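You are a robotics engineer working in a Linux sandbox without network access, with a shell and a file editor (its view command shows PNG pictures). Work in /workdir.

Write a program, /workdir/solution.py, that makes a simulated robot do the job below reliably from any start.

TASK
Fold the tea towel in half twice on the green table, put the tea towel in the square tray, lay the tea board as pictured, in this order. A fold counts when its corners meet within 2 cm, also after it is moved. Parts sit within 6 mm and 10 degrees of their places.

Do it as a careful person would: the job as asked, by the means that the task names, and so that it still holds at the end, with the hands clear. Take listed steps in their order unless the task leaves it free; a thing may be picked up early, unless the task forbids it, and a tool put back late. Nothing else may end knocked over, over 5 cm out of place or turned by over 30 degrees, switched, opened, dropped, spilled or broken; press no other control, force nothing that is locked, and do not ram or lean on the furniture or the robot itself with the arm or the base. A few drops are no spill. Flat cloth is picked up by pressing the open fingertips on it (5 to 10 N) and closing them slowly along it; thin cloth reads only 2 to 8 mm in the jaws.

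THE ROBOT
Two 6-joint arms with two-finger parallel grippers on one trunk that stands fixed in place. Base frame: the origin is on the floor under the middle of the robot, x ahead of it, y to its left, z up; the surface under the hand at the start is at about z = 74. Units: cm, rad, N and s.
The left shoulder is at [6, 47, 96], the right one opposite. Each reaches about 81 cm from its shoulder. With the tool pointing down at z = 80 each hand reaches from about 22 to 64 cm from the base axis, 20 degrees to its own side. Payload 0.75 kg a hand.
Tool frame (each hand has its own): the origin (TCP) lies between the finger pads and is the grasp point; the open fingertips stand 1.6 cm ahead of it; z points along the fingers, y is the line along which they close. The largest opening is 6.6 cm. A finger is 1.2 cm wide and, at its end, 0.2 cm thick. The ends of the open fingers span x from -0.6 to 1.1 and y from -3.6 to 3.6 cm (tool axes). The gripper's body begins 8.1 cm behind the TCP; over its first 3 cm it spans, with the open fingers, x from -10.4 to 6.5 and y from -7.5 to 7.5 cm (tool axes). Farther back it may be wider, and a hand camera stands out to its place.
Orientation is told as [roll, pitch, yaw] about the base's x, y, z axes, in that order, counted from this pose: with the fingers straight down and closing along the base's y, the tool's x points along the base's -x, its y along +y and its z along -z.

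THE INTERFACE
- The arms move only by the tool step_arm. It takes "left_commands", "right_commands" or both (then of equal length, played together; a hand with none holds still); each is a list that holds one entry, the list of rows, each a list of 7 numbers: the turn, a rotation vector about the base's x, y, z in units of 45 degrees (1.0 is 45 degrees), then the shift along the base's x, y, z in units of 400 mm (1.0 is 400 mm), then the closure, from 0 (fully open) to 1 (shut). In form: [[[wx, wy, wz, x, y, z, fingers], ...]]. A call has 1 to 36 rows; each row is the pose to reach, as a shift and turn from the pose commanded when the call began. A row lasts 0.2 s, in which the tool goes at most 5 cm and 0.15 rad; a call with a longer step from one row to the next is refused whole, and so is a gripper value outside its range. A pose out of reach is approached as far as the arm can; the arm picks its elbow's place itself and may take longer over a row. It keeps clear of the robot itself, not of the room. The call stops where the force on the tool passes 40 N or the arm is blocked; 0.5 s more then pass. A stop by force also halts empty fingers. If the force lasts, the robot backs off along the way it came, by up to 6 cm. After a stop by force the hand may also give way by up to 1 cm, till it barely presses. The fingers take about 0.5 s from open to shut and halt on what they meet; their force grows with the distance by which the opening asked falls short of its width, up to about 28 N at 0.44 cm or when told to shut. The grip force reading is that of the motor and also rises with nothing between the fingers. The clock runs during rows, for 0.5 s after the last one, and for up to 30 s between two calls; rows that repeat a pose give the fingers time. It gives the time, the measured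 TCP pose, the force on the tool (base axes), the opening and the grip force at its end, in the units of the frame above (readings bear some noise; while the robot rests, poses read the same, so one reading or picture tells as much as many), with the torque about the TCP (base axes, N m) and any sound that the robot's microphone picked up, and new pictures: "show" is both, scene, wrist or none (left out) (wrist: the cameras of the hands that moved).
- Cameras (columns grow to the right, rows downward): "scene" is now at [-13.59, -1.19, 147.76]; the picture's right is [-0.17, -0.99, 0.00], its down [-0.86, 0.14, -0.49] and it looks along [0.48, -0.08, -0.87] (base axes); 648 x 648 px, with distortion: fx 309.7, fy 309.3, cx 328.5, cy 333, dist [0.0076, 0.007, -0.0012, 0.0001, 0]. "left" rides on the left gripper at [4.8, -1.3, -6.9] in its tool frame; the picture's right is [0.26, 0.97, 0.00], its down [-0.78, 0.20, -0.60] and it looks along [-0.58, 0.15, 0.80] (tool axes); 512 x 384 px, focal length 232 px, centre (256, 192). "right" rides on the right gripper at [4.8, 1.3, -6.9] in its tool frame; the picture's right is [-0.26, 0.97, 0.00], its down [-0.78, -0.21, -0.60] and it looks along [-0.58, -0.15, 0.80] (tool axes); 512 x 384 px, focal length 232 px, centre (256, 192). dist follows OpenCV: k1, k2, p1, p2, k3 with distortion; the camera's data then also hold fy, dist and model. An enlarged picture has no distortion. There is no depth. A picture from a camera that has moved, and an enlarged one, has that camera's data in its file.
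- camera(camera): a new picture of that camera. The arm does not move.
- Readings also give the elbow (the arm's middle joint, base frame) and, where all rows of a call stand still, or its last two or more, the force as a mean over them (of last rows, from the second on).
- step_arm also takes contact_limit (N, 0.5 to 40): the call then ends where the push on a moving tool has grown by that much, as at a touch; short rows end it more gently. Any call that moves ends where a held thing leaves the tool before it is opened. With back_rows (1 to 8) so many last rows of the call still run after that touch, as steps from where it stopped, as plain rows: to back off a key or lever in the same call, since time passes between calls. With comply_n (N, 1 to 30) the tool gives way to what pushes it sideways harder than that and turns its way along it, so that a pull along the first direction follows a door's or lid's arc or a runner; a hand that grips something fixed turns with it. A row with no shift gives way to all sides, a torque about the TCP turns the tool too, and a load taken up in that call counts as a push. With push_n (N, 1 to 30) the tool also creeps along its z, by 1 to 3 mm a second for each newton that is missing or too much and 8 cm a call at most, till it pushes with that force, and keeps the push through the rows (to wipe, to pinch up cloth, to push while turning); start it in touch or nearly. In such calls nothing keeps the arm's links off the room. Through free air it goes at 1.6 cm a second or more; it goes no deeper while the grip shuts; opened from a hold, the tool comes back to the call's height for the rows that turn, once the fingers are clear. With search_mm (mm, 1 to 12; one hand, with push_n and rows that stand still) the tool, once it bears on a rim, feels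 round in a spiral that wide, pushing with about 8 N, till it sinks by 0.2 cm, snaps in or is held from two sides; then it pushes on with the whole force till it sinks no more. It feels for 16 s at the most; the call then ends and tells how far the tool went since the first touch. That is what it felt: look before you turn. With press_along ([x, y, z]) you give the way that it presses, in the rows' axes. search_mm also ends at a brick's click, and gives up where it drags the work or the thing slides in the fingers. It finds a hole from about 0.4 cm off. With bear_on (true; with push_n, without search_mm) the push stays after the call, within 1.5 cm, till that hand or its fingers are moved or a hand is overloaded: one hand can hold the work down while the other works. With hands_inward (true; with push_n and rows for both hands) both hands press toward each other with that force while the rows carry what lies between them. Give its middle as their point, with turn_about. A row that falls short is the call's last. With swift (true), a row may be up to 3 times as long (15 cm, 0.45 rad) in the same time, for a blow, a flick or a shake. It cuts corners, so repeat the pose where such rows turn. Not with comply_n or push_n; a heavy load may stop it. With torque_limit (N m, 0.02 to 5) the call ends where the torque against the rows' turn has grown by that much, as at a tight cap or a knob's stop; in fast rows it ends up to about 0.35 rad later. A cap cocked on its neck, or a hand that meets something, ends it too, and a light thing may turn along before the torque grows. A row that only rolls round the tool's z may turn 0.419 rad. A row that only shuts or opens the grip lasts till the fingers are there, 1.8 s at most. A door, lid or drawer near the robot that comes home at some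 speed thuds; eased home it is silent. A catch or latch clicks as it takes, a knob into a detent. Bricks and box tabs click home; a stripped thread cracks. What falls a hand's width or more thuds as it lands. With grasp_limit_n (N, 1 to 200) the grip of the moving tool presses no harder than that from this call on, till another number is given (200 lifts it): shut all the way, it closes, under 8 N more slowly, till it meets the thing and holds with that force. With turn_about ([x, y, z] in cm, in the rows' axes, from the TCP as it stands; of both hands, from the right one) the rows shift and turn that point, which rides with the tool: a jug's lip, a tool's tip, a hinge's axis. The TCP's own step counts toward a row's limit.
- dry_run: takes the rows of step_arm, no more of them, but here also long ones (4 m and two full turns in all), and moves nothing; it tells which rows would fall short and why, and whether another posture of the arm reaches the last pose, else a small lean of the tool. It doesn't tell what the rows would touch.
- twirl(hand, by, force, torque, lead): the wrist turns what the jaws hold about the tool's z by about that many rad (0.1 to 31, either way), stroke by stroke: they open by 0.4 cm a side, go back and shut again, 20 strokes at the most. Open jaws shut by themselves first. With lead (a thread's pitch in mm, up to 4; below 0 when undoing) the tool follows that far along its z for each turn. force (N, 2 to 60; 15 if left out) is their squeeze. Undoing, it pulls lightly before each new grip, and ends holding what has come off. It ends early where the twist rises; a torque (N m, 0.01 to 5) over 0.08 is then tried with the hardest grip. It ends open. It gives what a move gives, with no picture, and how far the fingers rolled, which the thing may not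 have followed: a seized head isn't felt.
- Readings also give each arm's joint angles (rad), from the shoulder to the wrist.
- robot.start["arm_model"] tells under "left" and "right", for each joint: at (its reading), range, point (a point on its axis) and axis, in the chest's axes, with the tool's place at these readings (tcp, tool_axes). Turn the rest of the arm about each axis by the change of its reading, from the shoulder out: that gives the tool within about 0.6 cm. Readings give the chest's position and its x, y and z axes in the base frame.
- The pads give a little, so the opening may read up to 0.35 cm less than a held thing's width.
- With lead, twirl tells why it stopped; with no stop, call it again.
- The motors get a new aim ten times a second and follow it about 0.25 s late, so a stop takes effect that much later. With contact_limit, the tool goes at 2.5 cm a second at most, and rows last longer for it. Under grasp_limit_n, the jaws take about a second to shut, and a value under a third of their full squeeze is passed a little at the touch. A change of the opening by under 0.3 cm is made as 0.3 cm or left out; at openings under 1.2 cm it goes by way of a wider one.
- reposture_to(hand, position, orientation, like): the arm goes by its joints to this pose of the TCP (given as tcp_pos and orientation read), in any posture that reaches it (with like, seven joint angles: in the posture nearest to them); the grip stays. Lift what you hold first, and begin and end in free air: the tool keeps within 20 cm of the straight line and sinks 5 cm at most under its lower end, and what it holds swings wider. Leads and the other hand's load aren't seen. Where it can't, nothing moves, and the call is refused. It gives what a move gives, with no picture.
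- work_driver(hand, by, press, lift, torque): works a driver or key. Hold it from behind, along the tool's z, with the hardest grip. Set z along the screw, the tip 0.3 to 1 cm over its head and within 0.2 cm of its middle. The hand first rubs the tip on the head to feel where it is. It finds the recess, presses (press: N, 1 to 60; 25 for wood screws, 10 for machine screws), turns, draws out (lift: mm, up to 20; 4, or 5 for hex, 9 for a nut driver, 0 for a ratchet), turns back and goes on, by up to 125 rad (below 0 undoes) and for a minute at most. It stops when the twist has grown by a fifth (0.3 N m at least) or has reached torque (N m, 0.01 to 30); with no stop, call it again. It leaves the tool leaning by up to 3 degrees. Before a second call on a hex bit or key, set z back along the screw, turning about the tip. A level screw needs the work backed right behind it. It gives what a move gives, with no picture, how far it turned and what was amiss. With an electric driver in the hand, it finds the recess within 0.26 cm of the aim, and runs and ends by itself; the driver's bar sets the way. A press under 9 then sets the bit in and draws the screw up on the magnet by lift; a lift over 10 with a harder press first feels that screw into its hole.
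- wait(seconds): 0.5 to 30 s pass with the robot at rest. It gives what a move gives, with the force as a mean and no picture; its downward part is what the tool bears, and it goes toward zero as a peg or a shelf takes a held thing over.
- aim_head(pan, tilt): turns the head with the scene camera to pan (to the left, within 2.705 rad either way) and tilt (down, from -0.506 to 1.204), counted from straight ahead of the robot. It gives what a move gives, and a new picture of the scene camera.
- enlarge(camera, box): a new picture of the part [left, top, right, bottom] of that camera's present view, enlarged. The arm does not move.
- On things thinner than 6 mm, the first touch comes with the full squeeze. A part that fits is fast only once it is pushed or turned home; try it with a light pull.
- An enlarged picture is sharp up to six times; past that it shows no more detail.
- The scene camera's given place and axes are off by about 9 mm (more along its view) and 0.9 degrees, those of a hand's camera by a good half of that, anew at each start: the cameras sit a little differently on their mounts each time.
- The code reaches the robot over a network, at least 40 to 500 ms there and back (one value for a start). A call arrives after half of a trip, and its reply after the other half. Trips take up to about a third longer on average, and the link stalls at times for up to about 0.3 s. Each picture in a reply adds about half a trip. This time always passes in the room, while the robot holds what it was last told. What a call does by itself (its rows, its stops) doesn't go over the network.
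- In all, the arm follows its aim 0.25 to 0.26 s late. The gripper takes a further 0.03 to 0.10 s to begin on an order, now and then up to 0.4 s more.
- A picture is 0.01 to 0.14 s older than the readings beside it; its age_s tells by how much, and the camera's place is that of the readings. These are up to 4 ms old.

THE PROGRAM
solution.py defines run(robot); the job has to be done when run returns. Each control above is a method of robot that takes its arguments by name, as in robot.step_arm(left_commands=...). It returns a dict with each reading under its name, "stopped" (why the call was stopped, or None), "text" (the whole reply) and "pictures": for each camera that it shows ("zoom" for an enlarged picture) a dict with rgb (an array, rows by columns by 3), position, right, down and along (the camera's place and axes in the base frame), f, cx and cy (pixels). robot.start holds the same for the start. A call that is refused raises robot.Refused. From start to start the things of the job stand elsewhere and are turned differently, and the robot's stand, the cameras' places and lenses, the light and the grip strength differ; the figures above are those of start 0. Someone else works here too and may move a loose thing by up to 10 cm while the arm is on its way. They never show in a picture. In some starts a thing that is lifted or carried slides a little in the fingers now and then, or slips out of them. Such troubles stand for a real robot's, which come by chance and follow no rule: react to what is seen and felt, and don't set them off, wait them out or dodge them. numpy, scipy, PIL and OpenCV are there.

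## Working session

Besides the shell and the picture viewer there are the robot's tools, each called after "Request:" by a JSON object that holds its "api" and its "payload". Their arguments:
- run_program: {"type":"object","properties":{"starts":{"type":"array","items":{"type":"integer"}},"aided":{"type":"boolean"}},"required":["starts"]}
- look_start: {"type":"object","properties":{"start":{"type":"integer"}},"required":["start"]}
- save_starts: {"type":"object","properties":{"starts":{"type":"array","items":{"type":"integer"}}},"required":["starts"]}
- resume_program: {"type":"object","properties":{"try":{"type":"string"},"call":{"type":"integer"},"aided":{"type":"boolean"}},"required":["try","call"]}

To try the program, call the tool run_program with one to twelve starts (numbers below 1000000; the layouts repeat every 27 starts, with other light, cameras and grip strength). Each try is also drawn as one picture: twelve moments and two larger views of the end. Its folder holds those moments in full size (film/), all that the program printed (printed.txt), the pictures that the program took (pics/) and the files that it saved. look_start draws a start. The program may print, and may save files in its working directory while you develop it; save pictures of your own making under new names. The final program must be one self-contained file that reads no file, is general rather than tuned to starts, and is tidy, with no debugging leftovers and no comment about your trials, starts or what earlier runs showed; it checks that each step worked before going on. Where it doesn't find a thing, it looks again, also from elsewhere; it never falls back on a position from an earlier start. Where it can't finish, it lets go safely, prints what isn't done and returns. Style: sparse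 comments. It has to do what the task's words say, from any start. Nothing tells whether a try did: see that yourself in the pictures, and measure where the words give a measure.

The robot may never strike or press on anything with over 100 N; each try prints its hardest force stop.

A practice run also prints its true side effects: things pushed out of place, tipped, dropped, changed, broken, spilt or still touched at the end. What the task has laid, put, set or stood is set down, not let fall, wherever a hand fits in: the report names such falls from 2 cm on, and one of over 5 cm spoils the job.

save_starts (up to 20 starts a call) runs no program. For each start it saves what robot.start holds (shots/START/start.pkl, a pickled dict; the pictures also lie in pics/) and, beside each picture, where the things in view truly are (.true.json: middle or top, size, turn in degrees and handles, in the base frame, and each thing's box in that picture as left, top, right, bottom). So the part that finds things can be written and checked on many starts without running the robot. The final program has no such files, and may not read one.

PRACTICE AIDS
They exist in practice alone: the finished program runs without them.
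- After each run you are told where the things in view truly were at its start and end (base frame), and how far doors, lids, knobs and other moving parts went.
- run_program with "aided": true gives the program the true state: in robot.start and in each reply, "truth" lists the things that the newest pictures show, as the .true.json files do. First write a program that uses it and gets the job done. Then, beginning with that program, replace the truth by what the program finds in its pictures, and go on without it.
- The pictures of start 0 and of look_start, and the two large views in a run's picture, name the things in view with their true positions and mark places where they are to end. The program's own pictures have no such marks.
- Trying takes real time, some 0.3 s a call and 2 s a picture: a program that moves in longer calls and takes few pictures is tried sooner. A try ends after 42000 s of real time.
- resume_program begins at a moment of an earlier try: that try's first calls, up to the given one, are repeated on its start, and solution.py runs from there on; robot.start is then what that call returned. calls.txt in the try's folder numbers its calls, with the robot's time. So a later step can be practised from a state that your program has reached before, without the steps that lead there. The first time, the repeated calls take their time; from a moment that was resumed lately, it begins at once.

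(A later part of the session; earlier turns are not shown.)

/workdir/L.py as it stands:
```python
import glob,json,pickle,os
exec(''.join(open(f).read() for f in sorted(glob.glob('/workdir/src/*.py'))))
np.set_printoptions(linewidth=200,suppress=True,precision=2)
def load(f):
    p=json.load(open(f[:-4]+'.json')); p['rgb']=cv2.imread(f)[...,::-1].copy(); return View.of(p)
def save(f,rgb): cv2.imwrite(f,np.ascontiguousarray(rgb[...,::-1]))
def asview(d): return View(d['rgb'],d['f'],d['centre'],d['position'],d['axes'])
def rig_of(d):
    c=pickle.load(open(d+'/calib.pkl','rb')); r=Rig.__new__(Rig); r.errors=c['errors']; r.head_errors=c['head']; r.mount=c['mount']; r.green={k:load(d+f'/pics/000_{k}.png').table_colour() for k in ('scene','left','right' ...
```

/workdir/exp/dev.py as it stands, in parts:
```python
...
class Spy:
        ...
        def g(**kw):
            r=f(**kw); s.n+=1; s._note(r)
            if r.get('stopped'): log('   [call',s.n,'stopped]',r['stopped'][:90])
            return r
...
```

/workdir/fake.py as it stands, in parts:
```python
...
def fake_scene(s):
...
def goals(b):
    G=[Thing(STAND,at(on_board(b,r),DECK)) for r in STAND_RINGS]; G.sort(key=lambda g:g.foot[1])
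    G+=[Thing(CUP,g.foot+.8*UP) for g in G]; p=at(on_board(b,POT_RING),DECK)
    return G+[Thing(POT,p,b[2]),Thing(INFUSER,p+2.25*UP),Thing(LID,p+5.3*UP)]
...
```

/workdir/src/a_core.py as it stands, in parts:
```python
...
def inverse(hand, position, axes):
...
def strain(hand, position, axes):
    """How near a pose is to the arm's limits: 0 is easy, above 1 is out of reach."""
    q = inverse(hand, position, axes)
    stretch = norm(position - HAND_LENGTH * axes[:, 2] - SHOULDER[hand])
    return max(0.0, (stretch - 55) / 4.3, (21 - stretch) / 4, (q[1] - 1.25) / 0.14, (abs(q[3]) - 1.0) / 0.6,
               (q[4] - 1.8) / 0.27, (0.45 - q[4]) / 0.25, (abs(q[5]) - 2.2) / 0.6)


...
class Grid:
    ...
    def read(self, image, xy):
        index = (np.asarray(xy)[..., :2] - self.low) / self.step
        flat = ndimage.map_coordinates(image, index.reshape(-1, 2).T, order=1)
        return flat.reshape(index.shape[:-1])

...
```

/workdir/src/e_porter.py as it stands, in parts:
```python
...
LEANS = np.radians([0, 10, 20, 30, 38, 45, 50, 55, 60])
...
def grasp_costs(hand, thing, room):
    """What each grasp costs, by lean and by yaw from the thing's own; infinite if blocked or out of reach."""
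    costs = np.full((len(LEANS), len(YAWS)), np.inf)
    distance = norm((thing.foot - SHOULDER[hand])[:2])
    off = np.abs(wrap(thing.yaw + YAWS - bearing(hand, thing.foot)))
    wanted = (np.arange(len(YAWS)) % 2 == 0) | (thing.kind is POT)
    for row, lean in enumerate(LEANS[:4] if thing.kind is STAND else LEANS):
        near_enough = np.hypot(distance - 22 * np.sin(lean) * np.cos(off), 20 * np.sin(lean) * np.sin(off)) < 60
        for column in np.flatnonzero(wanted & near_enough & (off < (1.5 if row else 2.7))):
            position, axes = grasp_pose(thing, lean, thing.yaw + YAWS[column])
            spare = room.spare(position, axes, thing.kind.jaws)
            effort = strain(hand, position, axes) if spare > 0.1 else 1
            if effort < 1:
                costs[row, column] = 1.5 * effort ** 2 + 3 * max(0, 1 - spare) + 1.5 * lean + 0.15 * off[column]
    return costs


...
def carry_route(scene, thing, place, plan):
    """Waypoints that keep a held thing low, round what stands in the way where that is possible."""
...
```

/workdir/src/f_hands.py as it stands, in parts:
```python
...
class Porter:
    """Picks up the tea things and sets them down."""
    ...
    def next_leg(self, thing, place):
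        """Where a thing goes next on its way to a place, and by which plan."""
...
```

```bash
cd /workdir && sed -i 's/enumerate(LEANS\[:4\] if thing.kind is STAND else LEANS)/enumerate(LEANS)/; s/+ 1.5 \* lean + 0.15 \* off\[column\]/+ 0.15 * off[column]/' src/e_porter.py && python3 - <<'E'
s=open('/workdir/src/e_porter.py').read()
s=s.replace('''+ 0.15 * off[column]
    return costs
''','''+ 0.15 * off[column]
    return costs + LEANS[:, None] * (2.5 if thing.kind is STAND else 1.5)
''')
open('/workdir/src/e_porter.py','w').write(s)
E
cat > t.py <<'E'
from fake import *
for s,k in ((4,6),(6,6),(0,7),(24,8)):
    S=fake_scene(s); S.towel[:]=False; P=Porter(None,S); G=goals(S.board); g=G[k]
    t=[t for t in S.loose if t.kind is g.kind][0]; S.laid=G[:k]; S.loose=[x for x in S.loose if x.kind in KINDS[:0] or x is t or (x.kind in (LID,INFUSER) and k<7)]
    stop,pl=P.next_leg(t,g); print(s,t.foot,stop.foot,pl)
    for p,a,_ in carry_route(S,t,stop,pl): print('  ',p,inverse(pl.hand,p,a),round(strain(pl.hand,p,a),1))
E
python3 t.py
```

```text
4 [ 72.2 -31.2  74. ] [35.2 -1.6 74. ] Plan(cost=np.float64(2.459449097755595), hand='right', lean=np.float64(0.6632251157578453), taking=np.float64(3.6651914291880923), setting=np.float64(3.6651914291880923))
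   [ 71.42 -31.03  81.31] [ 0.33  1.19  0.74 -0.52  0.7   0.86] 0.4
   [ 68.79 -28.97  81.31] [ 0.39  1.12  0.88 -0.6   0.67  1.  ] 0.0
   [ 66.34 -26.55  81.31] [ 0.45  1.07  0.97 -0.67  0.66  1.11] 0.0
   [ 63.92 -24.11  81.31] [ 0.51  1.04  1.04 -0.72  0.67  1.22] 0.0
   [ 61.8  -21.67  83.8 ] [ 0.57  0.97  1.07 -0.71  0.73  1.25] 0.0
   [ 59.82 -19.23  84.31] [ 0.63  0.96  1.09 -0.73  0.77  1.3 ] 0.0
   [ 58.   -16.8   84.31] [ 0.69  0.96  1.08 -0.74  0.8   1.35] 0.0
   [ 57.63 -14.35  84.31] [ 0.73  1.01  0.99 -0.72  0.87  1.36] 0.0
   [ 57.62 -11.9   84.31] [ 0.77  1.08  0.85 -0.7   0.95  1.35] 0.0
   [57.63 -9.45 84.31] [ 0.8   1.16  0.68 -0.67  1.05  1.33] 0.5
   [57.63 -7.   83.95] [ 0.83  1.28  0.45 -0.65  1.16  1.3 ] 0.9
   [57.53 -4.54 83.51] [ 0.86  1.52  0.   -0.61  1.37  1.21] 1.9
   [56.28 -2.13 81.31] [ 0.9   1.55  0.   -0.63  1.37  1.27] 2.2
   [53.94 -0.43 81.31] [ 0.95  1.55  0.   -0.64  1.4   1.32] 2.2
   [51.51 -0.16 81.31] [ 0.98  1.55  0.   -0.65  1.43  1.36] 2.2
   [49.08 -0.56 81.31] [ 1.01  1.4   0.31 -0.67  1.35  1.51] 1.1
   [46.65 -0.88 81.31] [ 1.05  1.3   0.51 -0.69  1.3   1.62] 0.8
   [44.22 -0.88 81.31] [ 1.09  1.24  0.62 -0.69  1.29  1.7 ] 0.6
   [41.79 -0.87 81.31] [ 1.12  1.2   0.71 -0.69  1.29  1.77] 0.4
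   [39.35 -0.86 81.31] [ 1.16  1.16  0.78 -0.69  1.3   1.83] 0.2
   [36.92 -0.86 81.31] [ 1.2   1.13  0.84 -0.69  1.3   1.89] 0.1
   [34.49 -1.24 81.31] [ 1.24  1.1   0.92 -0.68  1.31  1.96] 0.0
6 [ 74.2 -46.7  74. ] [ 48.8 -44.4  75.6] Plan(cost=np.float64(2.7906929480533593), hand='right', lean=np.float64(0.7853981633974483), taking=np.float64(3.0543261909900767), setting=np.float64(3.0543261909900767))
   [ 73.42 -46.21  81.23] [ 0.15  1.2   0.78 -0.81  0.69  1.22] 0.2
   [ 72.25 -45.65  81.23] [ 0.14  1.12  0.94 -0.84  0.55  1.2 ] 0.0
   [ 70.97 -44.92  81.23] [ 0.13  1.05  1.07 -0.87  0.43  1.17] 0.1
   [ 69.66 -44.42  81.23] [ 0.12  1.    1.19 -0.88  0.31  1.11] 0.5
   [ 68.37 -44.31  81.23] [ 0.09  0.95  1.28 -0.85  0.2   0.99] 1.0
   [ 67.08 -44.38  81.23] [ 0.06  0.91  1.36 -0.64  0.1   0.69] 1.4
   [ 65.8  -44.47  81.23] [ 0.03  0.88  1.43  0.57  0.06 -0.6 ] 1.6
   [ 64.53 -44.56  81.23] [-0.    0.85  1.49  1.36  0.13 -1.48] 1.3
   [ 63.28 -44.65  81.23] [-0.03  0.83  1.53  1.48  0.22 -1.7 ] 0.9
   [ 62.03 -44.74  81.23] [-0.07  0.81  1.56  1.48  0.31 -1.8 ] 0.8
   [ 60.78 -44.82  81.83] [-0.1   0.79  1.59  1.41  0.4  -1.83] 0.7
   [ 59.55 -44.9   83.43] [-0.13  0.74  1.6   1.3   0.5  -1.81] 0.5
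   [ 58.32 -44.98  83.43] [-0.16  0.74  1.61  1.26  0.59 -1.87] 0.4
   [ 57.11 -45.05  83.43] [-0.19  0.73  1.62  1.21  0.67 -1.92] 0.3
   [ 55.89 -45.11  83.43] [-0.22  0.74  1.62  1.16  0.76 -1.97] 0.3
   [ 54.69 -45.16  83.43] [-0.24  0.74  1.61  1.11  0.84 -2.02] 0.2
   [ 53.49 -45.21  83.43] [-0.26  0.74  1.6   1.05  0.91 -2.07] 0.1
   [ 52.29 -45.25  83.43] [-0.27  0.75  1.59  1.    0.99 -2.11] 0.0
   [ 51.1  -45.28  83.43] [-0.28  0.76  1.57  0.95  1.06 -2.16] 0.0
   [ 49.91 -45.29  83.43] [-0.29  0.76  1.56  0.9   1.12 -2.21] 0.0
   [ 48.72 -45.32  82.83] [-0.29  0.78  1.55  0.85  1.18 -2.27] 0.1
0 [50.8 -0.4 74. ] [ 53.37 -37.03  77.85] Plan(cost=np.float64(1.5925922740849243), hand='right', lean=np.float64(0.3490658503988659), taking=np.float64(0.8726646259971648), setting=np.float64(0.17453292519943295))
   [50.62 -0.61 80.  ] [ 0.8   1.21  0.63  0.03  0.95 -0.09] 0.6
   [52.71 -3.09 82.03] [ 0.75  1.17  0.64  0.03  0.98 -0.08] 0.6
   [54.83 -5.56 84.53] [ 0.7   1.14  0.62  0.03  1.04 -0.07] 0.6
   [56.81 -8.03 87.03] [ 0.65  1.11  0.58  0.02  1.1  -0.06] 0.7
   [ 58.67 -10.5   89.53] [ 0.6   1.1   0.52  0.02  1.17 -0.06] 0.8
   [ 60.19 -12.98  92.03] [ 0.56  1.09  0.45  0.02  1.25 -0.05] 0.9
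   [ 61.69 -15.45  94.53] [ 0.51  1.11  0.34  0.01  1.35 -0.04] 1.1
   [ 63.05 -17.92  94.53] [ 0.47  1.11  0.33  0.01  1.35 -0.03] 1.1
   [ 64.18 -20.39  94.53] [ 0.43  1.11  0.34  0.01  1.34 -0.03] 1.1
   [ 64.54 -22.87  94.53] [ 0.39  1.05  0.45  0.01  1.29 -0.02] 0.9
   [ 64.54 -25.34  94.53] [ 0.35  0.99  0.56  0.01  1.24 -0.02] 0.7
   [ 64.54 -27.81  94.53] [ 0.32  0.94  0.65  0.    1.2  -0.01] 0.6
   [ 64.54 -30.29  94.53] [ 0.28  0.91  0.72  0.    1.17 -0.01] 0.4
   [ 64.53 -32.76  92.03] [ 0.24  0.89  0.83 -0.    1.07  0.  ] 0.1
   [ 64.43 -35.21  89.53] [ 0.2   0.88  0.93 -0.    0.98  0.01] 0.0
   [ 63.17 -36.95  87.03] [ 0.18  0.85  1.07 -0.01  0.87  0.02] 0.0
   [ 60.78 -37.24  87.2 ] [ 0.18  0.77  1.21 -0.01  0.81  0.02] 0.0
   [ 58.3  -37.24  87.2 ] [ 0.19  0.69  1.34 -0.01  0.75  0.03] 0.0
   [ 55.81 -37.24  87.2 ] [ 0.2   0.62  1.47 -0.02  0.7   0.04] 0.0
   [ 53.1  -37.08  87.2 ] [ 0.21  0.55  1.59 -0.02  0.66  0.05] 0.0
24 [ 67.  -42.5  74. ] [ 35.8  -41.85  80.9 ] Plan(cost=np.float64(3.35273732325876), hand='right', lean=np.float64(0.3490658503988659), taking=np.float64(0.5235987755982988), setting=np.float64(5.934119456780721))
   [ 66.72 -42.66  94.53] [ 0.02  0.95  0.64  0.18  1.25 -0.54] 0.6
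   [ 64.94 -45.37  94.53] [-0.02  0.85  0.82  0.16  1.16 -0.5 ] 0.1
   [ 64.5  -47.79  92.03] [-0.06  0.84  0.93  0.15  1.06 -0.45] 0.0
   [ 64.44 -50.2   89.53] [-0.09  0.85  0.98  0.14  0.98 -0.4 ] 0.0
   [ 63.92 -52.61  87.03] [-0.13  0.87  1.04  0.13  0.9  -0.35] 0.0
   [ 63.09 -55.01  84.53] [-0.17  0.88  1.11  0.11  0.82 -0.3 ] 0.0
   [ 61.03 -56.82  82.03] [-0.2   0.86  1.24  0.1   0.7  -0.24] 0.0
   [ 58.6  -57.17  79.53] [-0.21  0.84  1.37  0.08  0.58 -0.19] 0.0
   [ 56.16 -57.16  79.1 ] [-0.21  0.79  1.5   0.05  0.51 -0.11] 0.0
   [ 53.72 -57.14  79.1 ] [-0.21  0.73  1.61  0.01  0.45 -0.03] 0.0
   [ 51.29 -57.12  79.1 ] [-0.21  0.68  1.72 -0.04  0.4   0.07] 0.2
   [ 48.85 -57.1   79.1 ] [-0.22  0.62  1.82 -0.1   0.35  0.19] 0.4
   [ 46.42 -57.08  79.1 ] [-0.22  0.57  1.91 -0.18  0.31  0.32] 0.5
   [ 43.99 -57.03  79.1 ] [-0.22  0.53  2.   -0.27  0.28  0.47] 0.7
   [ 41.92 -56.23  81.3 ] [-0.2   0.42  2.08 -0.3   0.33  0.55] 0.5
   [ 41.33 -54.05  81.3 ] [-0.13  0.39  2.11 -0.37  0.33  0.68] 0.5
   [ 41.31 -51.62  81.5 ] [-0.05  0.38  2.12 -0.41  0.34  0.78] 0.4
   [ 41.27 -49.18  84.  ] [ 0.03  0.3   2.11 -0.37  0.44  0.78] 0.0
   [ 40.39 -46.75  86.5 ] [ 0.11  0.21  2.11 -0.34  0.54  0.8 ] 0.0
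   [ 38.13 -44.32  86.5 ] [ 0.2   0.16  2.18 -0.38  0.54  0.9 ] 0.0
   [ 35.5  -41.74  86.5 ] [ 0.32  0.1   2.25 -0.42  0.55  1.  ] 0.0
```

```bash
cd /workdir && ls -la && wc -l src/*.py exp/*.py && cat build.sh
```

```text
total 35596
drwxr-xr-x  9 agent agent     4096 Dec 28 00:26 .
drwxr-xr-x 22 root  root      4096 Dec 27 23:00 ..
-rw-r--r--  1 agent agent      675 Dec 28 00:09 L.py
-rwxr-xr-x  1 agent agent      256 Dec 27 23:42 build.sh
-rw-r--r--  1 agent agent     4431 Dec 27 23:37 calfit.py
-rw-r--r--  1 agent agent     2004 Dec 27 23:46 calmod.py
-rw-r--r--  1 agent agent      657 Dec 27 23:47 calmod2.py
-rw-r--r--  1 agent agent     4117 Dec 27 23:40 calplan.py
-rw-r--r--  1 agent agent      824 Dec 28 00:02 calrep.py
-rw-r--r--  1 agent agent     1312 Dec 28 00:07 col.py
drwxr-xr-x  2 agent agent     4096 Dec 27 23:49 data
-rw-r--r--  1 agent agent      912 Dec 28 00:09 det.py
drwxr-xr-x  2 agent agent     4096 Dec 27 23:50 exp
-rw-r--r--  1 agent agent     2104 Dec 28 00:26 fake.py
-rw-r--r--  1 agent agent     1183 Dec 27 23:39 kin.py
-rw-r--r--  1 agent agent     2573 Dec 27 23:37 kinfit.py
-rw-r--r--  1 agent agent      796 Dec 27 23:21 mont.py
-rw-r--r--  1 agent agent 36168925 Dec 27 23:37 obs.pkl
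drwxr-xr-x  2 agent agent     4096 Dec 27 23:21 pics
-rw-r--r--  1 agent agent     1521 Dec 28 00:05 plans.py
-rw-r--r--  1 agent agent      740 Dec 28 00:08 potp.py
-rw-r--r--  1 agent agent     2752 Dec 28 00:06 prof.py
drwxr-xr-x 24 agent agent     4096 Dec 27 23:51 runs
-rw-r--r--  1 agent agent     1034 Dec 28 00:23 sc.py
drwxr-xr-x 29 agent agent     4096 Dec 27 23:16 shots
-rw-r--r--  1 agent agent      687 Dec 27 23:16 show_truth.py
-rw-r--r--  1 agent agent   115006 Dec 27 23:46 sight.pkl
-rw-r--r--  1 agent agent    26313 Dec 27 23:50 solution.py
drwxr-xr-x  2 agent agent     4096 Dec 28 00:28 src
drwxr-xr-x  3 agent agent     4096 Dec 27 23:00 start0
-rw-r--r--  1 agent agent      469 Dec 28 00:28 t.py
-rw-r--r--  1 agent agent     1078 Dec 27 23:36 vis.py
  416 src/a_core.py
  195 src/b_board.py
  129 src/c_things.py
  149 src/d_scene.py
  141 src/e_porter.py
  161 src/f_hands.py
   27 exp/dev.py
   15 exp/e1.py
   22 exp/e2.py
   10 exp/e3.py
   25 exp/e4.py
   67 exp/lib0.py
 1357 total
#!/bin/bash
# build.sh            -> final; build.sh exp/eN.py -> with dev hooks
cd /workdir
if [ -z "$1" ]; then cat src/*.py > solution.py; else cat src/*.py exp/dev.py "$@" > solution.py; fi
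python3 -c "import ast;ast.parse(open('solution.py').read())"
```

```bash
cd /workdir && cat src/a_core.py
```

```text
"""Fold the tea towel twice, put it in the tray, then lay the tea board. Units: cm, rad, N."""
from dataclasses import dataclass
from functools import cache, cached_property

import cv2
import numpy as np
from scipy import ndimage
from scipy.optimize import least_squares
from scipy.sparse import coo_matrix
from scipy.sparse.csgraph import dijkstra
from scipy.spatial.transform import Rotation

TABLE = 74.0
HANDS = ("left", "right")
SHOULDER = {"left": np.array([6.0, 47.0, 96.0]), "right": np.array([6.0, -47.0, 96.0])}
UPPER_ARM, FOREARM, HAND_LENGTH = 30.585, 30.0, 20.0
TIP = 1.6
JAW = 6.6
UP = np.array([0.0, 0.0, 1.0])
FINGERS_DOWN = np.diag([-1.0, 1.0, -1.0])
FLANGE = np.array([[0.0, 0.0, 1.0], [0.0, 1.0, 0.0], [-1.0, 0.0, 0.0]])
WORK_AREA = (16.0, -70.0), (90.0, 56.0)
PARK = {"left": np.array([30.0, 45.0, 104.0]), "right": np.array([26.0, -52.0, 104.0])}


class Trouble(Exception):
    """A step did not work out."""


# ---------------------------------------------------------------- geometry

def norm(v):
    return np.linalg.norm(v, axis=-1)


def unit(v):
    return v / np.maximum(norm(v), 1e-9)[..., None]


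def wrap(angle):
    return (angle + np.pi) % (2 * np.pi) - np.pi


def heading(angle):
    return np.stack([np.cos(angle), np.sin(angle)], -1)


def angle_of(v):
    return np.arctan2(v[..., 1], v[..., 0])


def at(xy, z):
    xy = np.asarray(xy, float)[..., :2]
    return np.concatenate([xy, np.broadcast_to(z, xy.shape[:-1])[..., None]], -1)


def turn(vector):
    return cv2.Rodrigues(np.array(vector, float))[0]


def turn_vector(matrix):
    return Rotation.from_matrix(matrix).as_rotvec()


def rx(a):
    return turn([a, 0, 0])


def ry(a):
    return turn([0, a, 0])


def rz(a):
    return turn([0, 0, a])


def tool(yaw, lean=0.0, toward=0.0):
    """Tool axes: turned by yaw about the vertical, then the fingers leant toward a heading."""
    return turn([lean * np.sin(toward), -lean * np.cos(toward), 0]) @ rz(yaw) @ FINGERS_DOWN


def bearing(hand, point):
    return angle_of(np.asarray(point)[:2] - SHOULDER[hand][:2])


def lean_and_yaw(hand, position, axes):
    """Split tool axes into a lean vector and a yaw on the branch that the wrist can roll to."""
    side = np.cross(-UP, axes[:, 2])
    lean = unit(side) * np.arctan2(norm(side), -axes[2, 2])
    yaw = angle_of((turn(-lean) @ axes @ FINGERS_DOWN)[:, 0])
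    waist = bearing(hand, position - HAND_LENGTH * axes[:, 2])
    return np.append(lean[:2], waist + wrap(yaw - waist))


def forward(hand, q):
    waist = rz(q[0])
    forearm = waist @ ry(q[1] + q[2] - np.pi / 2)
    wrist = SHOULDER[hand] + UPPER_ARM * (waist @ ry(q[1]))[:, 2] + FOREARM * forearm[:, 0]
    axes = forearm @ rx(q[3]) @ ry(q[4]) @ rx(q[5]) @ FLANGE
    return wrist + HAND_LENGTH * axes[:, 2], axes


def inverse(hand, position, axes):
    wrist = position - HAND_LENGTH * axes[:, 2] - SHOULDER[hand]
    waist = angle_of(wrist)
    cosine = (wrist @ wrist - UPPER_ARM ** 2 - FOREARM ** 2) / (2 * UPPER_ARM * FOREARM)
    elbow = np.arccos(np.clip(cosine, -1, 1))
    shoulder = (np.arctan2(norm(wrist[:2]), wrist[2])
                - np.arctan2(FOREARM * np.sin(elbow), UPPER_ARM + FOREARM * np.cos(elbow)))
    m = (rz(waist) @ ry(shoulder + elbow - np.pi / 2)).T @ axes @ FLANGE.T
    return np.array([waist, shoulder, elbow, np.arctan2(m[1, 0], -m[2, 0]),
                     np.arccos(np.clip(m[0, 0], -1, 1)), np.arctan2(m[0, 1], m[0, 2])])


# An arm's errors: six encoder offsets, turn and shift of its camera, shift and tilt of its base, the shoulder's sag.
ARM_SPREAD = np.r_[0.012, 0.008, 0.008, 0.04, 0.03, 0.05, [0.007] * 3, [0.4] * 3, 0.45, 0.25, 0.12, 0.003, 0.003, 0.001]
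ARM_USUAL = np.r_[np.zeros(17), 0.0015]


def joint_errors(q, errors):
    moment = np.sin(q[1]) + 0.7 * np.sin(q[1] + q[2]) + 0.2 * np.sin(q[1] + q[2] + q[4])
    return errors[:6] + [0, errors[17] * moment, 0, 0, 0, 0]


def true_pose(hand, position, axes, errors):
    q = inverse(hand, position, axes)
    position, axes = forward(hand, q + joint_errors(q, errors))
    tilt = turn([errors[15], errors[16], 0])
    return SHOULDER[hand] + errors[12:15] + tilt @ (position - SHOULDER[hand]), tilt @ axes


def nominal_pose(hand, position, axes, errors):
    tilt = turn([errors[15], errors[16], 0]).T
    q = inverse(hand, SHOULDER[hand] + tilt @ (position - SHOULDER[hand] - errors[12:15]), tilt @ axes)
    return forward(hand, q - joint_errors(q, errors))


def strain(hand, position, axes):
    """How near a pose is to the arm's limits: 0 is easy, above 1 is out of reach."""
    q = inverse(hand, position, axes)
    stretch = norm(position - HAND_LENGTH * axes[:, 2] - SHOULDER[hand])
    return max(0.0, (stretch - 55) / 4.3, (21 - stretch) / 4, (q[1] - 1.25) / 0.14, (abs(q[3]) - 1.0) / 0.6,
               (q[4] - 1.8) / 0.27, (0.45 - q[4]) / 0.25, (abs(q[5]) - 2.2) / 0.6)


def lean_to_reach(hand, point, stretch=58.0):
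    """The least outward lean that brings the TCP to a point."""
    toward = bearing(hand, point)
    for lean in np.arange(0, 1.3, 0.02):
        if norm(point - HAND_LENGTH * tool(0, lean, toward)[:, 2] - SHOULDER[hand]) < stretch:
            break
    return lean


def reaching(hand, point, yaw):
    return tool(yaw, lean_to_reach(hand, point), bearing(hand, point))


# ---------------------------------------------------------------- pictures

class View:
    """A picture with its pinhole camera; axes holds right, down and along as columns."""

    def __init__(self, rgb, f, centre, position, axes, green=None):
        self.rgb, self.f, self.centre = rgb, f, np.asarray(centre, float)
        self.position, self.axes, self.green = position, axes, green

    @classmethod
    def of(cls, picture):
        u, _, v = np.linalg.svd(np.stack([picture[k] for k in ("right", "down", "along")], 1))
        return cls(picture["rgb"], picture["f"], [picture["cx"] - 0.5, picture["cy"] - 0.5],
                   np.array(picture["position"], float), u @ v)

    def placed(self, position, axes, green=None):
        return View(self.rgb, self.f, self.centre, position, axes, green)

    def table_colour(self):
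        colours = Grid(*WORK_AREA, 0.5).rectify(self, self.rgb, TABLE).reshape(-1, 3).astype(np.float32)
        red, green, blue = colours.T
        return np.median(colours[(2 * green > 1.06 * (red + blue)) & (green > 0.95 * red) & (green > 40)], 0) + 2

    @cached_property
    def levels(self):
        """Log colours, with the green table at zero."""
        return np.log((cv2.GaussianBlur(self.rgb.astype(np.float32), (0, 0), 1.0) + 2) / self.green)

    @cached_property
    def tones(self):
        light = self.levels[..., 1]
        red, blue = self.levels[..., 0] - light, self.levels[..., 2] - light
        grey = (red > 0.06) & (red < 0.3) & (blue > -0.08) & (blue < 0.3)
        clay = (red > 0.4) & (red + blue > 0.33)
        cloth = (red + blue > 0.12) & (red < 0.26) & (blue > 0.0)
        masks = {"green": np.hypot(red, blue) < 0.085, "clay": clay, "dark clay": clay & (light < -1.45),
                 "wood": (blue < -0.25) & (np.abs(red + blue) < 0.2), "white": grey & (light > -0.45),
                 "steel": grey | ((light < -1.2) & (red < 0.4) & (blue > -0.1)), "cloth": cloth,
                 "blue": cloth & (blue > 0.125), "navy": cloth & (blue > 0.33), "lit": light > -0.4,
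                 "seen": self.rgb.max(-1) > 0}
        return {name: mask.astype(np.float32) for name, mask in masks.items()}

    def project(self, points):
        local = (points - self.position) @ self.axes
        return self.centre + self.f * local[..., :2] / np.maximum(local[..., 2:], 0.1)

    def ray(self, pixels):
        return at((np.asarray(pixels) - self.centre) / self.f, 1.0) @ self.axes.T

    def on_plane(self, pixels, z):
        rays = self.ray(pixels)
        return self.position + rays * ((z - self.position[2]) / np.minimum(rays[..., 2:], -1e-3))

    def pixels_per_cm(self, points):
        return self.f / np.maximum((points - self.position) @ self.axes[:, 2], 0.1)

    def inside(self, pixels, margin=1):
        return np.all((pixels >= margin) & (pixels < np.array(self.rgb.shape[1::-1]) - 1 - margin), -1)


def sample(image, pixels):
    pixels = np.asarray(pixels, np.float32)
    return cv2.remap(image, pixels[..., 0], pixels[..., 1], cv2.INTER_LINEAR)


def disc(radius):
    size = 2 * int(round(radius)) + 1
    return cv2.getStructuringElement(cv2.MORPH_ELLIPSE, (size, size))


def grown(mask, radius):
    return cv2.dilate(np.uint8(mask), disc(radius)) > 0


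def shrunk(mask, radius):
    return cv2.erode(np.uint8(mask), disc(radius)) > 0


class Grid:
    """A patch of a level plane as an array: rows along x, columns along y."""

    def __init__(self, low, high, step):
        self.low, self.step = np.asarray(low, float), step
        axes = [np.arange(a, b, step) for a, b in zip(low, high)]
        self.xy = np.stack(np.meshgrid(*axes, indexing="ij"), -1)
        self.shape = self.xy.shape[:2]

    def rectify(self, view, image, z):
        return sample(image, view.project(at(self.xy, z)))

    def read(self, image, xy):
        index = (np.asarray(xy)[..., :2] - self.low) / self.step
        flat = ndimage.map_coordinates(image, index.reshape(-1, 2).T, order=1)
        return flat.reshape(index.shape[:-1])

    def index(self, xy):
        index = np.round((np.asarray(xy)[..., :2] - self.low) / self.step).astype(int)
        return tuple(np.moveaxis(np.clip(index, 0, np.array(self.shape) - 1), -1, 0))

    def distance_to(self, mask):
        return cv2.distanceTransform(np.uint8(~mask), cv2.DIST_L2, cv2.DIST_MASK_PRECISE).clip(0, 1e3) * self.step

    def outline(self, mask):
        return self.low + self.step * cv2.convexHull(np.argwhere(mask).astype(np.int32))[:, 0]

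    def peak(self, image):
        return self.xy[np.unravel_index(np.argmax(image), self.shape)]

    def ring_mean(self, image, inner, outer):
        n = int(outer / self.step) + 1
        radius = np.hypot(*np.mgrid[-n:n + 1, -n:n + 1]) * self.step
        kernel = ((radius >= inner) & (radius <= outer)).astype(np.float32)
        return cv2.filter2D(image.astype(np.float32), -1, kernel / kernel.sum(), borderType=cv2.BORDER_CONSTANT)


# ---------------------------------------------------------------- the robot

class Rig:
    """The robot in true coordinates: readings and commands pass through the calibration."""

    def __init__(self, robot):
        self.robot, self.reading = robot, robot.start
        self.errors = {hand: ARM_USUAL for hand in HANDS}
        self.head_errors = np.zeros(6)
        self.closure = {hand: 0.0 for hand in HANDS}
        self.lens = {name: View.of(picture) for name, picture in robot.start["pictures"].items()}
        self.green = {name: view.table_colour() for name, view in self.lens.items()}
        self.mount = {}
        for hand in HANDS:
            position, axes = self.read_pose(hand)
            self.mount[hand] = (axes.T @ (self.lens[hand].position - position), axes.T @ self.lens[hand].axes)

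    def read_pose(self, hand):
        axes = Rotation.from_euler("xyz", self.reading[hand + "_orientation"]).as_matrix() @ FINGERS_DOWN
        return np.array(self.reading[hand + "_tcp_pos"]), axes

    def pose(self, hand):
        return true_pose(hand, *self.read_pose(hand), self.errors[hand])

    def position(self, hand):
        return self.pose(hand)[0]

    def axes(self, hand):
        return self.pose(hand)[1]

    def opening(self, hand):
        return self.reading[hand + "_opening"]

    def true_camera(self, camera, view, errors=None):
        """Where a camera really is, given the place that came with its picture."""
        if camera == "scene":
            errors = self.head_errors if errors is None else errors
            return view.position + errors[3:], turn(errors[:3]) @ view.axes
        errors = self.errors[camera] if errors is None else errors
        offset, turned = self.mount[camera]
        axes = view.axes @ turned.T
        position, axes = true_pose(camera, view.position - axes @ offset, axes, errors)
        return position + axes @ (offset + errors[9:12]), axes @ turned @ turn(errors[6:9])

    def calibrated(self, camera, view):
        return view.placed(*self.true_camera(camera, view), self.green[camera])

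    def camera_now(self, camera):
        lens = self.lens[camera]
        if camera != "scene":
            position, axes = self.read_pose(camera)
            lens = lens.placed(position + axes @ self.mount[camera][0], axes @ self.mount[camera][1])
        return self.calibrated(camera, lens)

    def aim_head(self, pan, tilt):
        self.reading = self.robot.aim_head(pan=pan, tilt=tilt)
        self.lens["scene"] = View.of(self.reading["pictures"]["scene"])

    def raw_look(self, camera, points, margin=0.0):
        """A picture enlarged on some points, with a margin in cm round them."""
        lens = self.camera_now(camera)
        size = np.array(lens.rgb.shape[1::-1])
        points = np.reshape(points, (-1, 3))
        pixels, pad = lens.project(points), margin * lens.pixels_per_cm(points)[:, None]
        low, high = (pixels - pad).min(0), (pixels + pad).max(0)
        box = size * np.clip(np.max((high - low) / size), 1 / 6, 1)
        if box[0] > 0.9 * size[0] and camera != "scene":
            return View.of(self.robot.camera(camera=camera)["pictures"][camera])
        corner = np.clip((low + high - box) / 2, 0, size - box)
        reply = self.robot.enlarge(camera=camera, box=[int(v) for v in (*corner, *(corner + box))])
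        return View.of(reply["pictures"]["zoom"])

    def look(self, camera, points, margin=0.0):
        return self.calibrated(camera, self.raw_look(camera, points, margin))

    def raw_panorama(self):
        """The whole work area as one sharp picture of the scene camera."""
        tiles = [self.raw_look("scene", at([[21, y + 19], [21, y - 19], [96, y]], TABLE), 2) for y in (-44, -6, 32)]
        f = max(tile.f for tile in tiles)
        lows = [-tile.centre * f / tile.f for tile in tiles]
        highs = [low + np.array(tile.rgb.shape[1::-1]) * f / tile.f for low, tile in zip(lows, tiles)]
        origin = np.min(lows, 0)
        size = tuple((np.max(highs, 0) - origin).astype(int).tolist())
        canvas = np.zeros((size[1], size[0], 3), np.uint8)
        for tile, low in zip(tiles, lows):
            affine = np.c_[np.eye(2) * f / tile.f, low - origin]
            covered = cv2.warpAffine(np.full(tile.rgb.shape[:2], 255, np.uint8), affine, size) == 255
            canvas[covered] = cv2.warpAffine(tile.rgb, affine, size)[covered]
        return View(canvas, f, -origin, tiles[0].position, tiles[0].axes)

    def play(self, tracks, **options):
        """Run rows of true (position, axes, closure) for one or both hands; tells why it stopped."""
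        start = {hand: self.read_pose(hand) for hand in tracks}
        tracks = {hand: [(*nominal_pose(hand, p, axes, self.errors[hand]), closure) for p, axes, closure in rows]
                  for hand, rows in tracks.items()}
        for first in range(0, len(next(iter(tracks.values()))), 36):
            commands = {}
            for hand, rows in tracks.items():
                rows, (position, axes) = rows[first:first + 36], start[hand]
                commands[hand + "_commands"] = [[
                    [*(turn_vector(a @ axes.T) / (np.pi / 4)).tolist(), *((p - position) / 40).tolist(),
                     float(np.clip(closure, 0, 1))] for p, a, closure in rows]]
                start[hand], self.closure[hand] = rows[-1][:2], rows[-1][2]
            self.reading = self.robot.step_arm(**commands, **options)
            if self.reading["stopped"]:
                return self.reading["stopped"]
        return None

    def move(self, goals, speed=4.2, spin=0.125, rows=1, **options):
        """Go through waypoints (position, axes, opening) in straight lines; None keeps a value."""
        state = {}
        for hand in goals:
            position, axes = self.pose(hand)
            state[hand] = np.r_[position, lean_and_yaw(hand, position, axes), self.closure[hand]]
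        tracks = {hand: [] for hand in goals}
        for waypoints in zip(*goals.values()):
            ends = {}
            for hand, (position, axes, opening) in zip(goals, waypoints):
                end = ends[hand] = state[hand].copy()
                if position is not None:
                    end[:3] = position
                if axes is not None:
                    end[3:6] = lean_and_yaw(hand, end[:3], axes)
                if opening is not None:
                    end[6] = 1 - opening / JAW
            count = int(np.ceil(max(rows, *(max(norm((ends[h] - state[h])[:3]) / speed,
                                                norm((ends[h] - state[h])[3:6]) / spin) for h in goals))))
            for hand in goals:
                for s in np.linspace(state[hand], ends[hand], count + 1)[1:]:
                    tracks[hand].append((s[:3], turn([s[3], s[4], 0]) @ tool(s[5]), s[6]))
            state = ends
        return self.play(tracks, **options)

    def go(self, hand, position=None, axes=None, opening=None, **options):
        return self.move({hand: [(position, axes, opening)]}, **options)

    def park(self, hands=HANDS):
        goals = {}
        for hand in hands:
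            position = self.position(hand)
            raised = at(position, max(position[2], 92))
            goals[hand] = [(raised, None, None), (PARK[hand], tool(bearing(hand, PARK[hand])), JAW)]
        self.move(goals)
```

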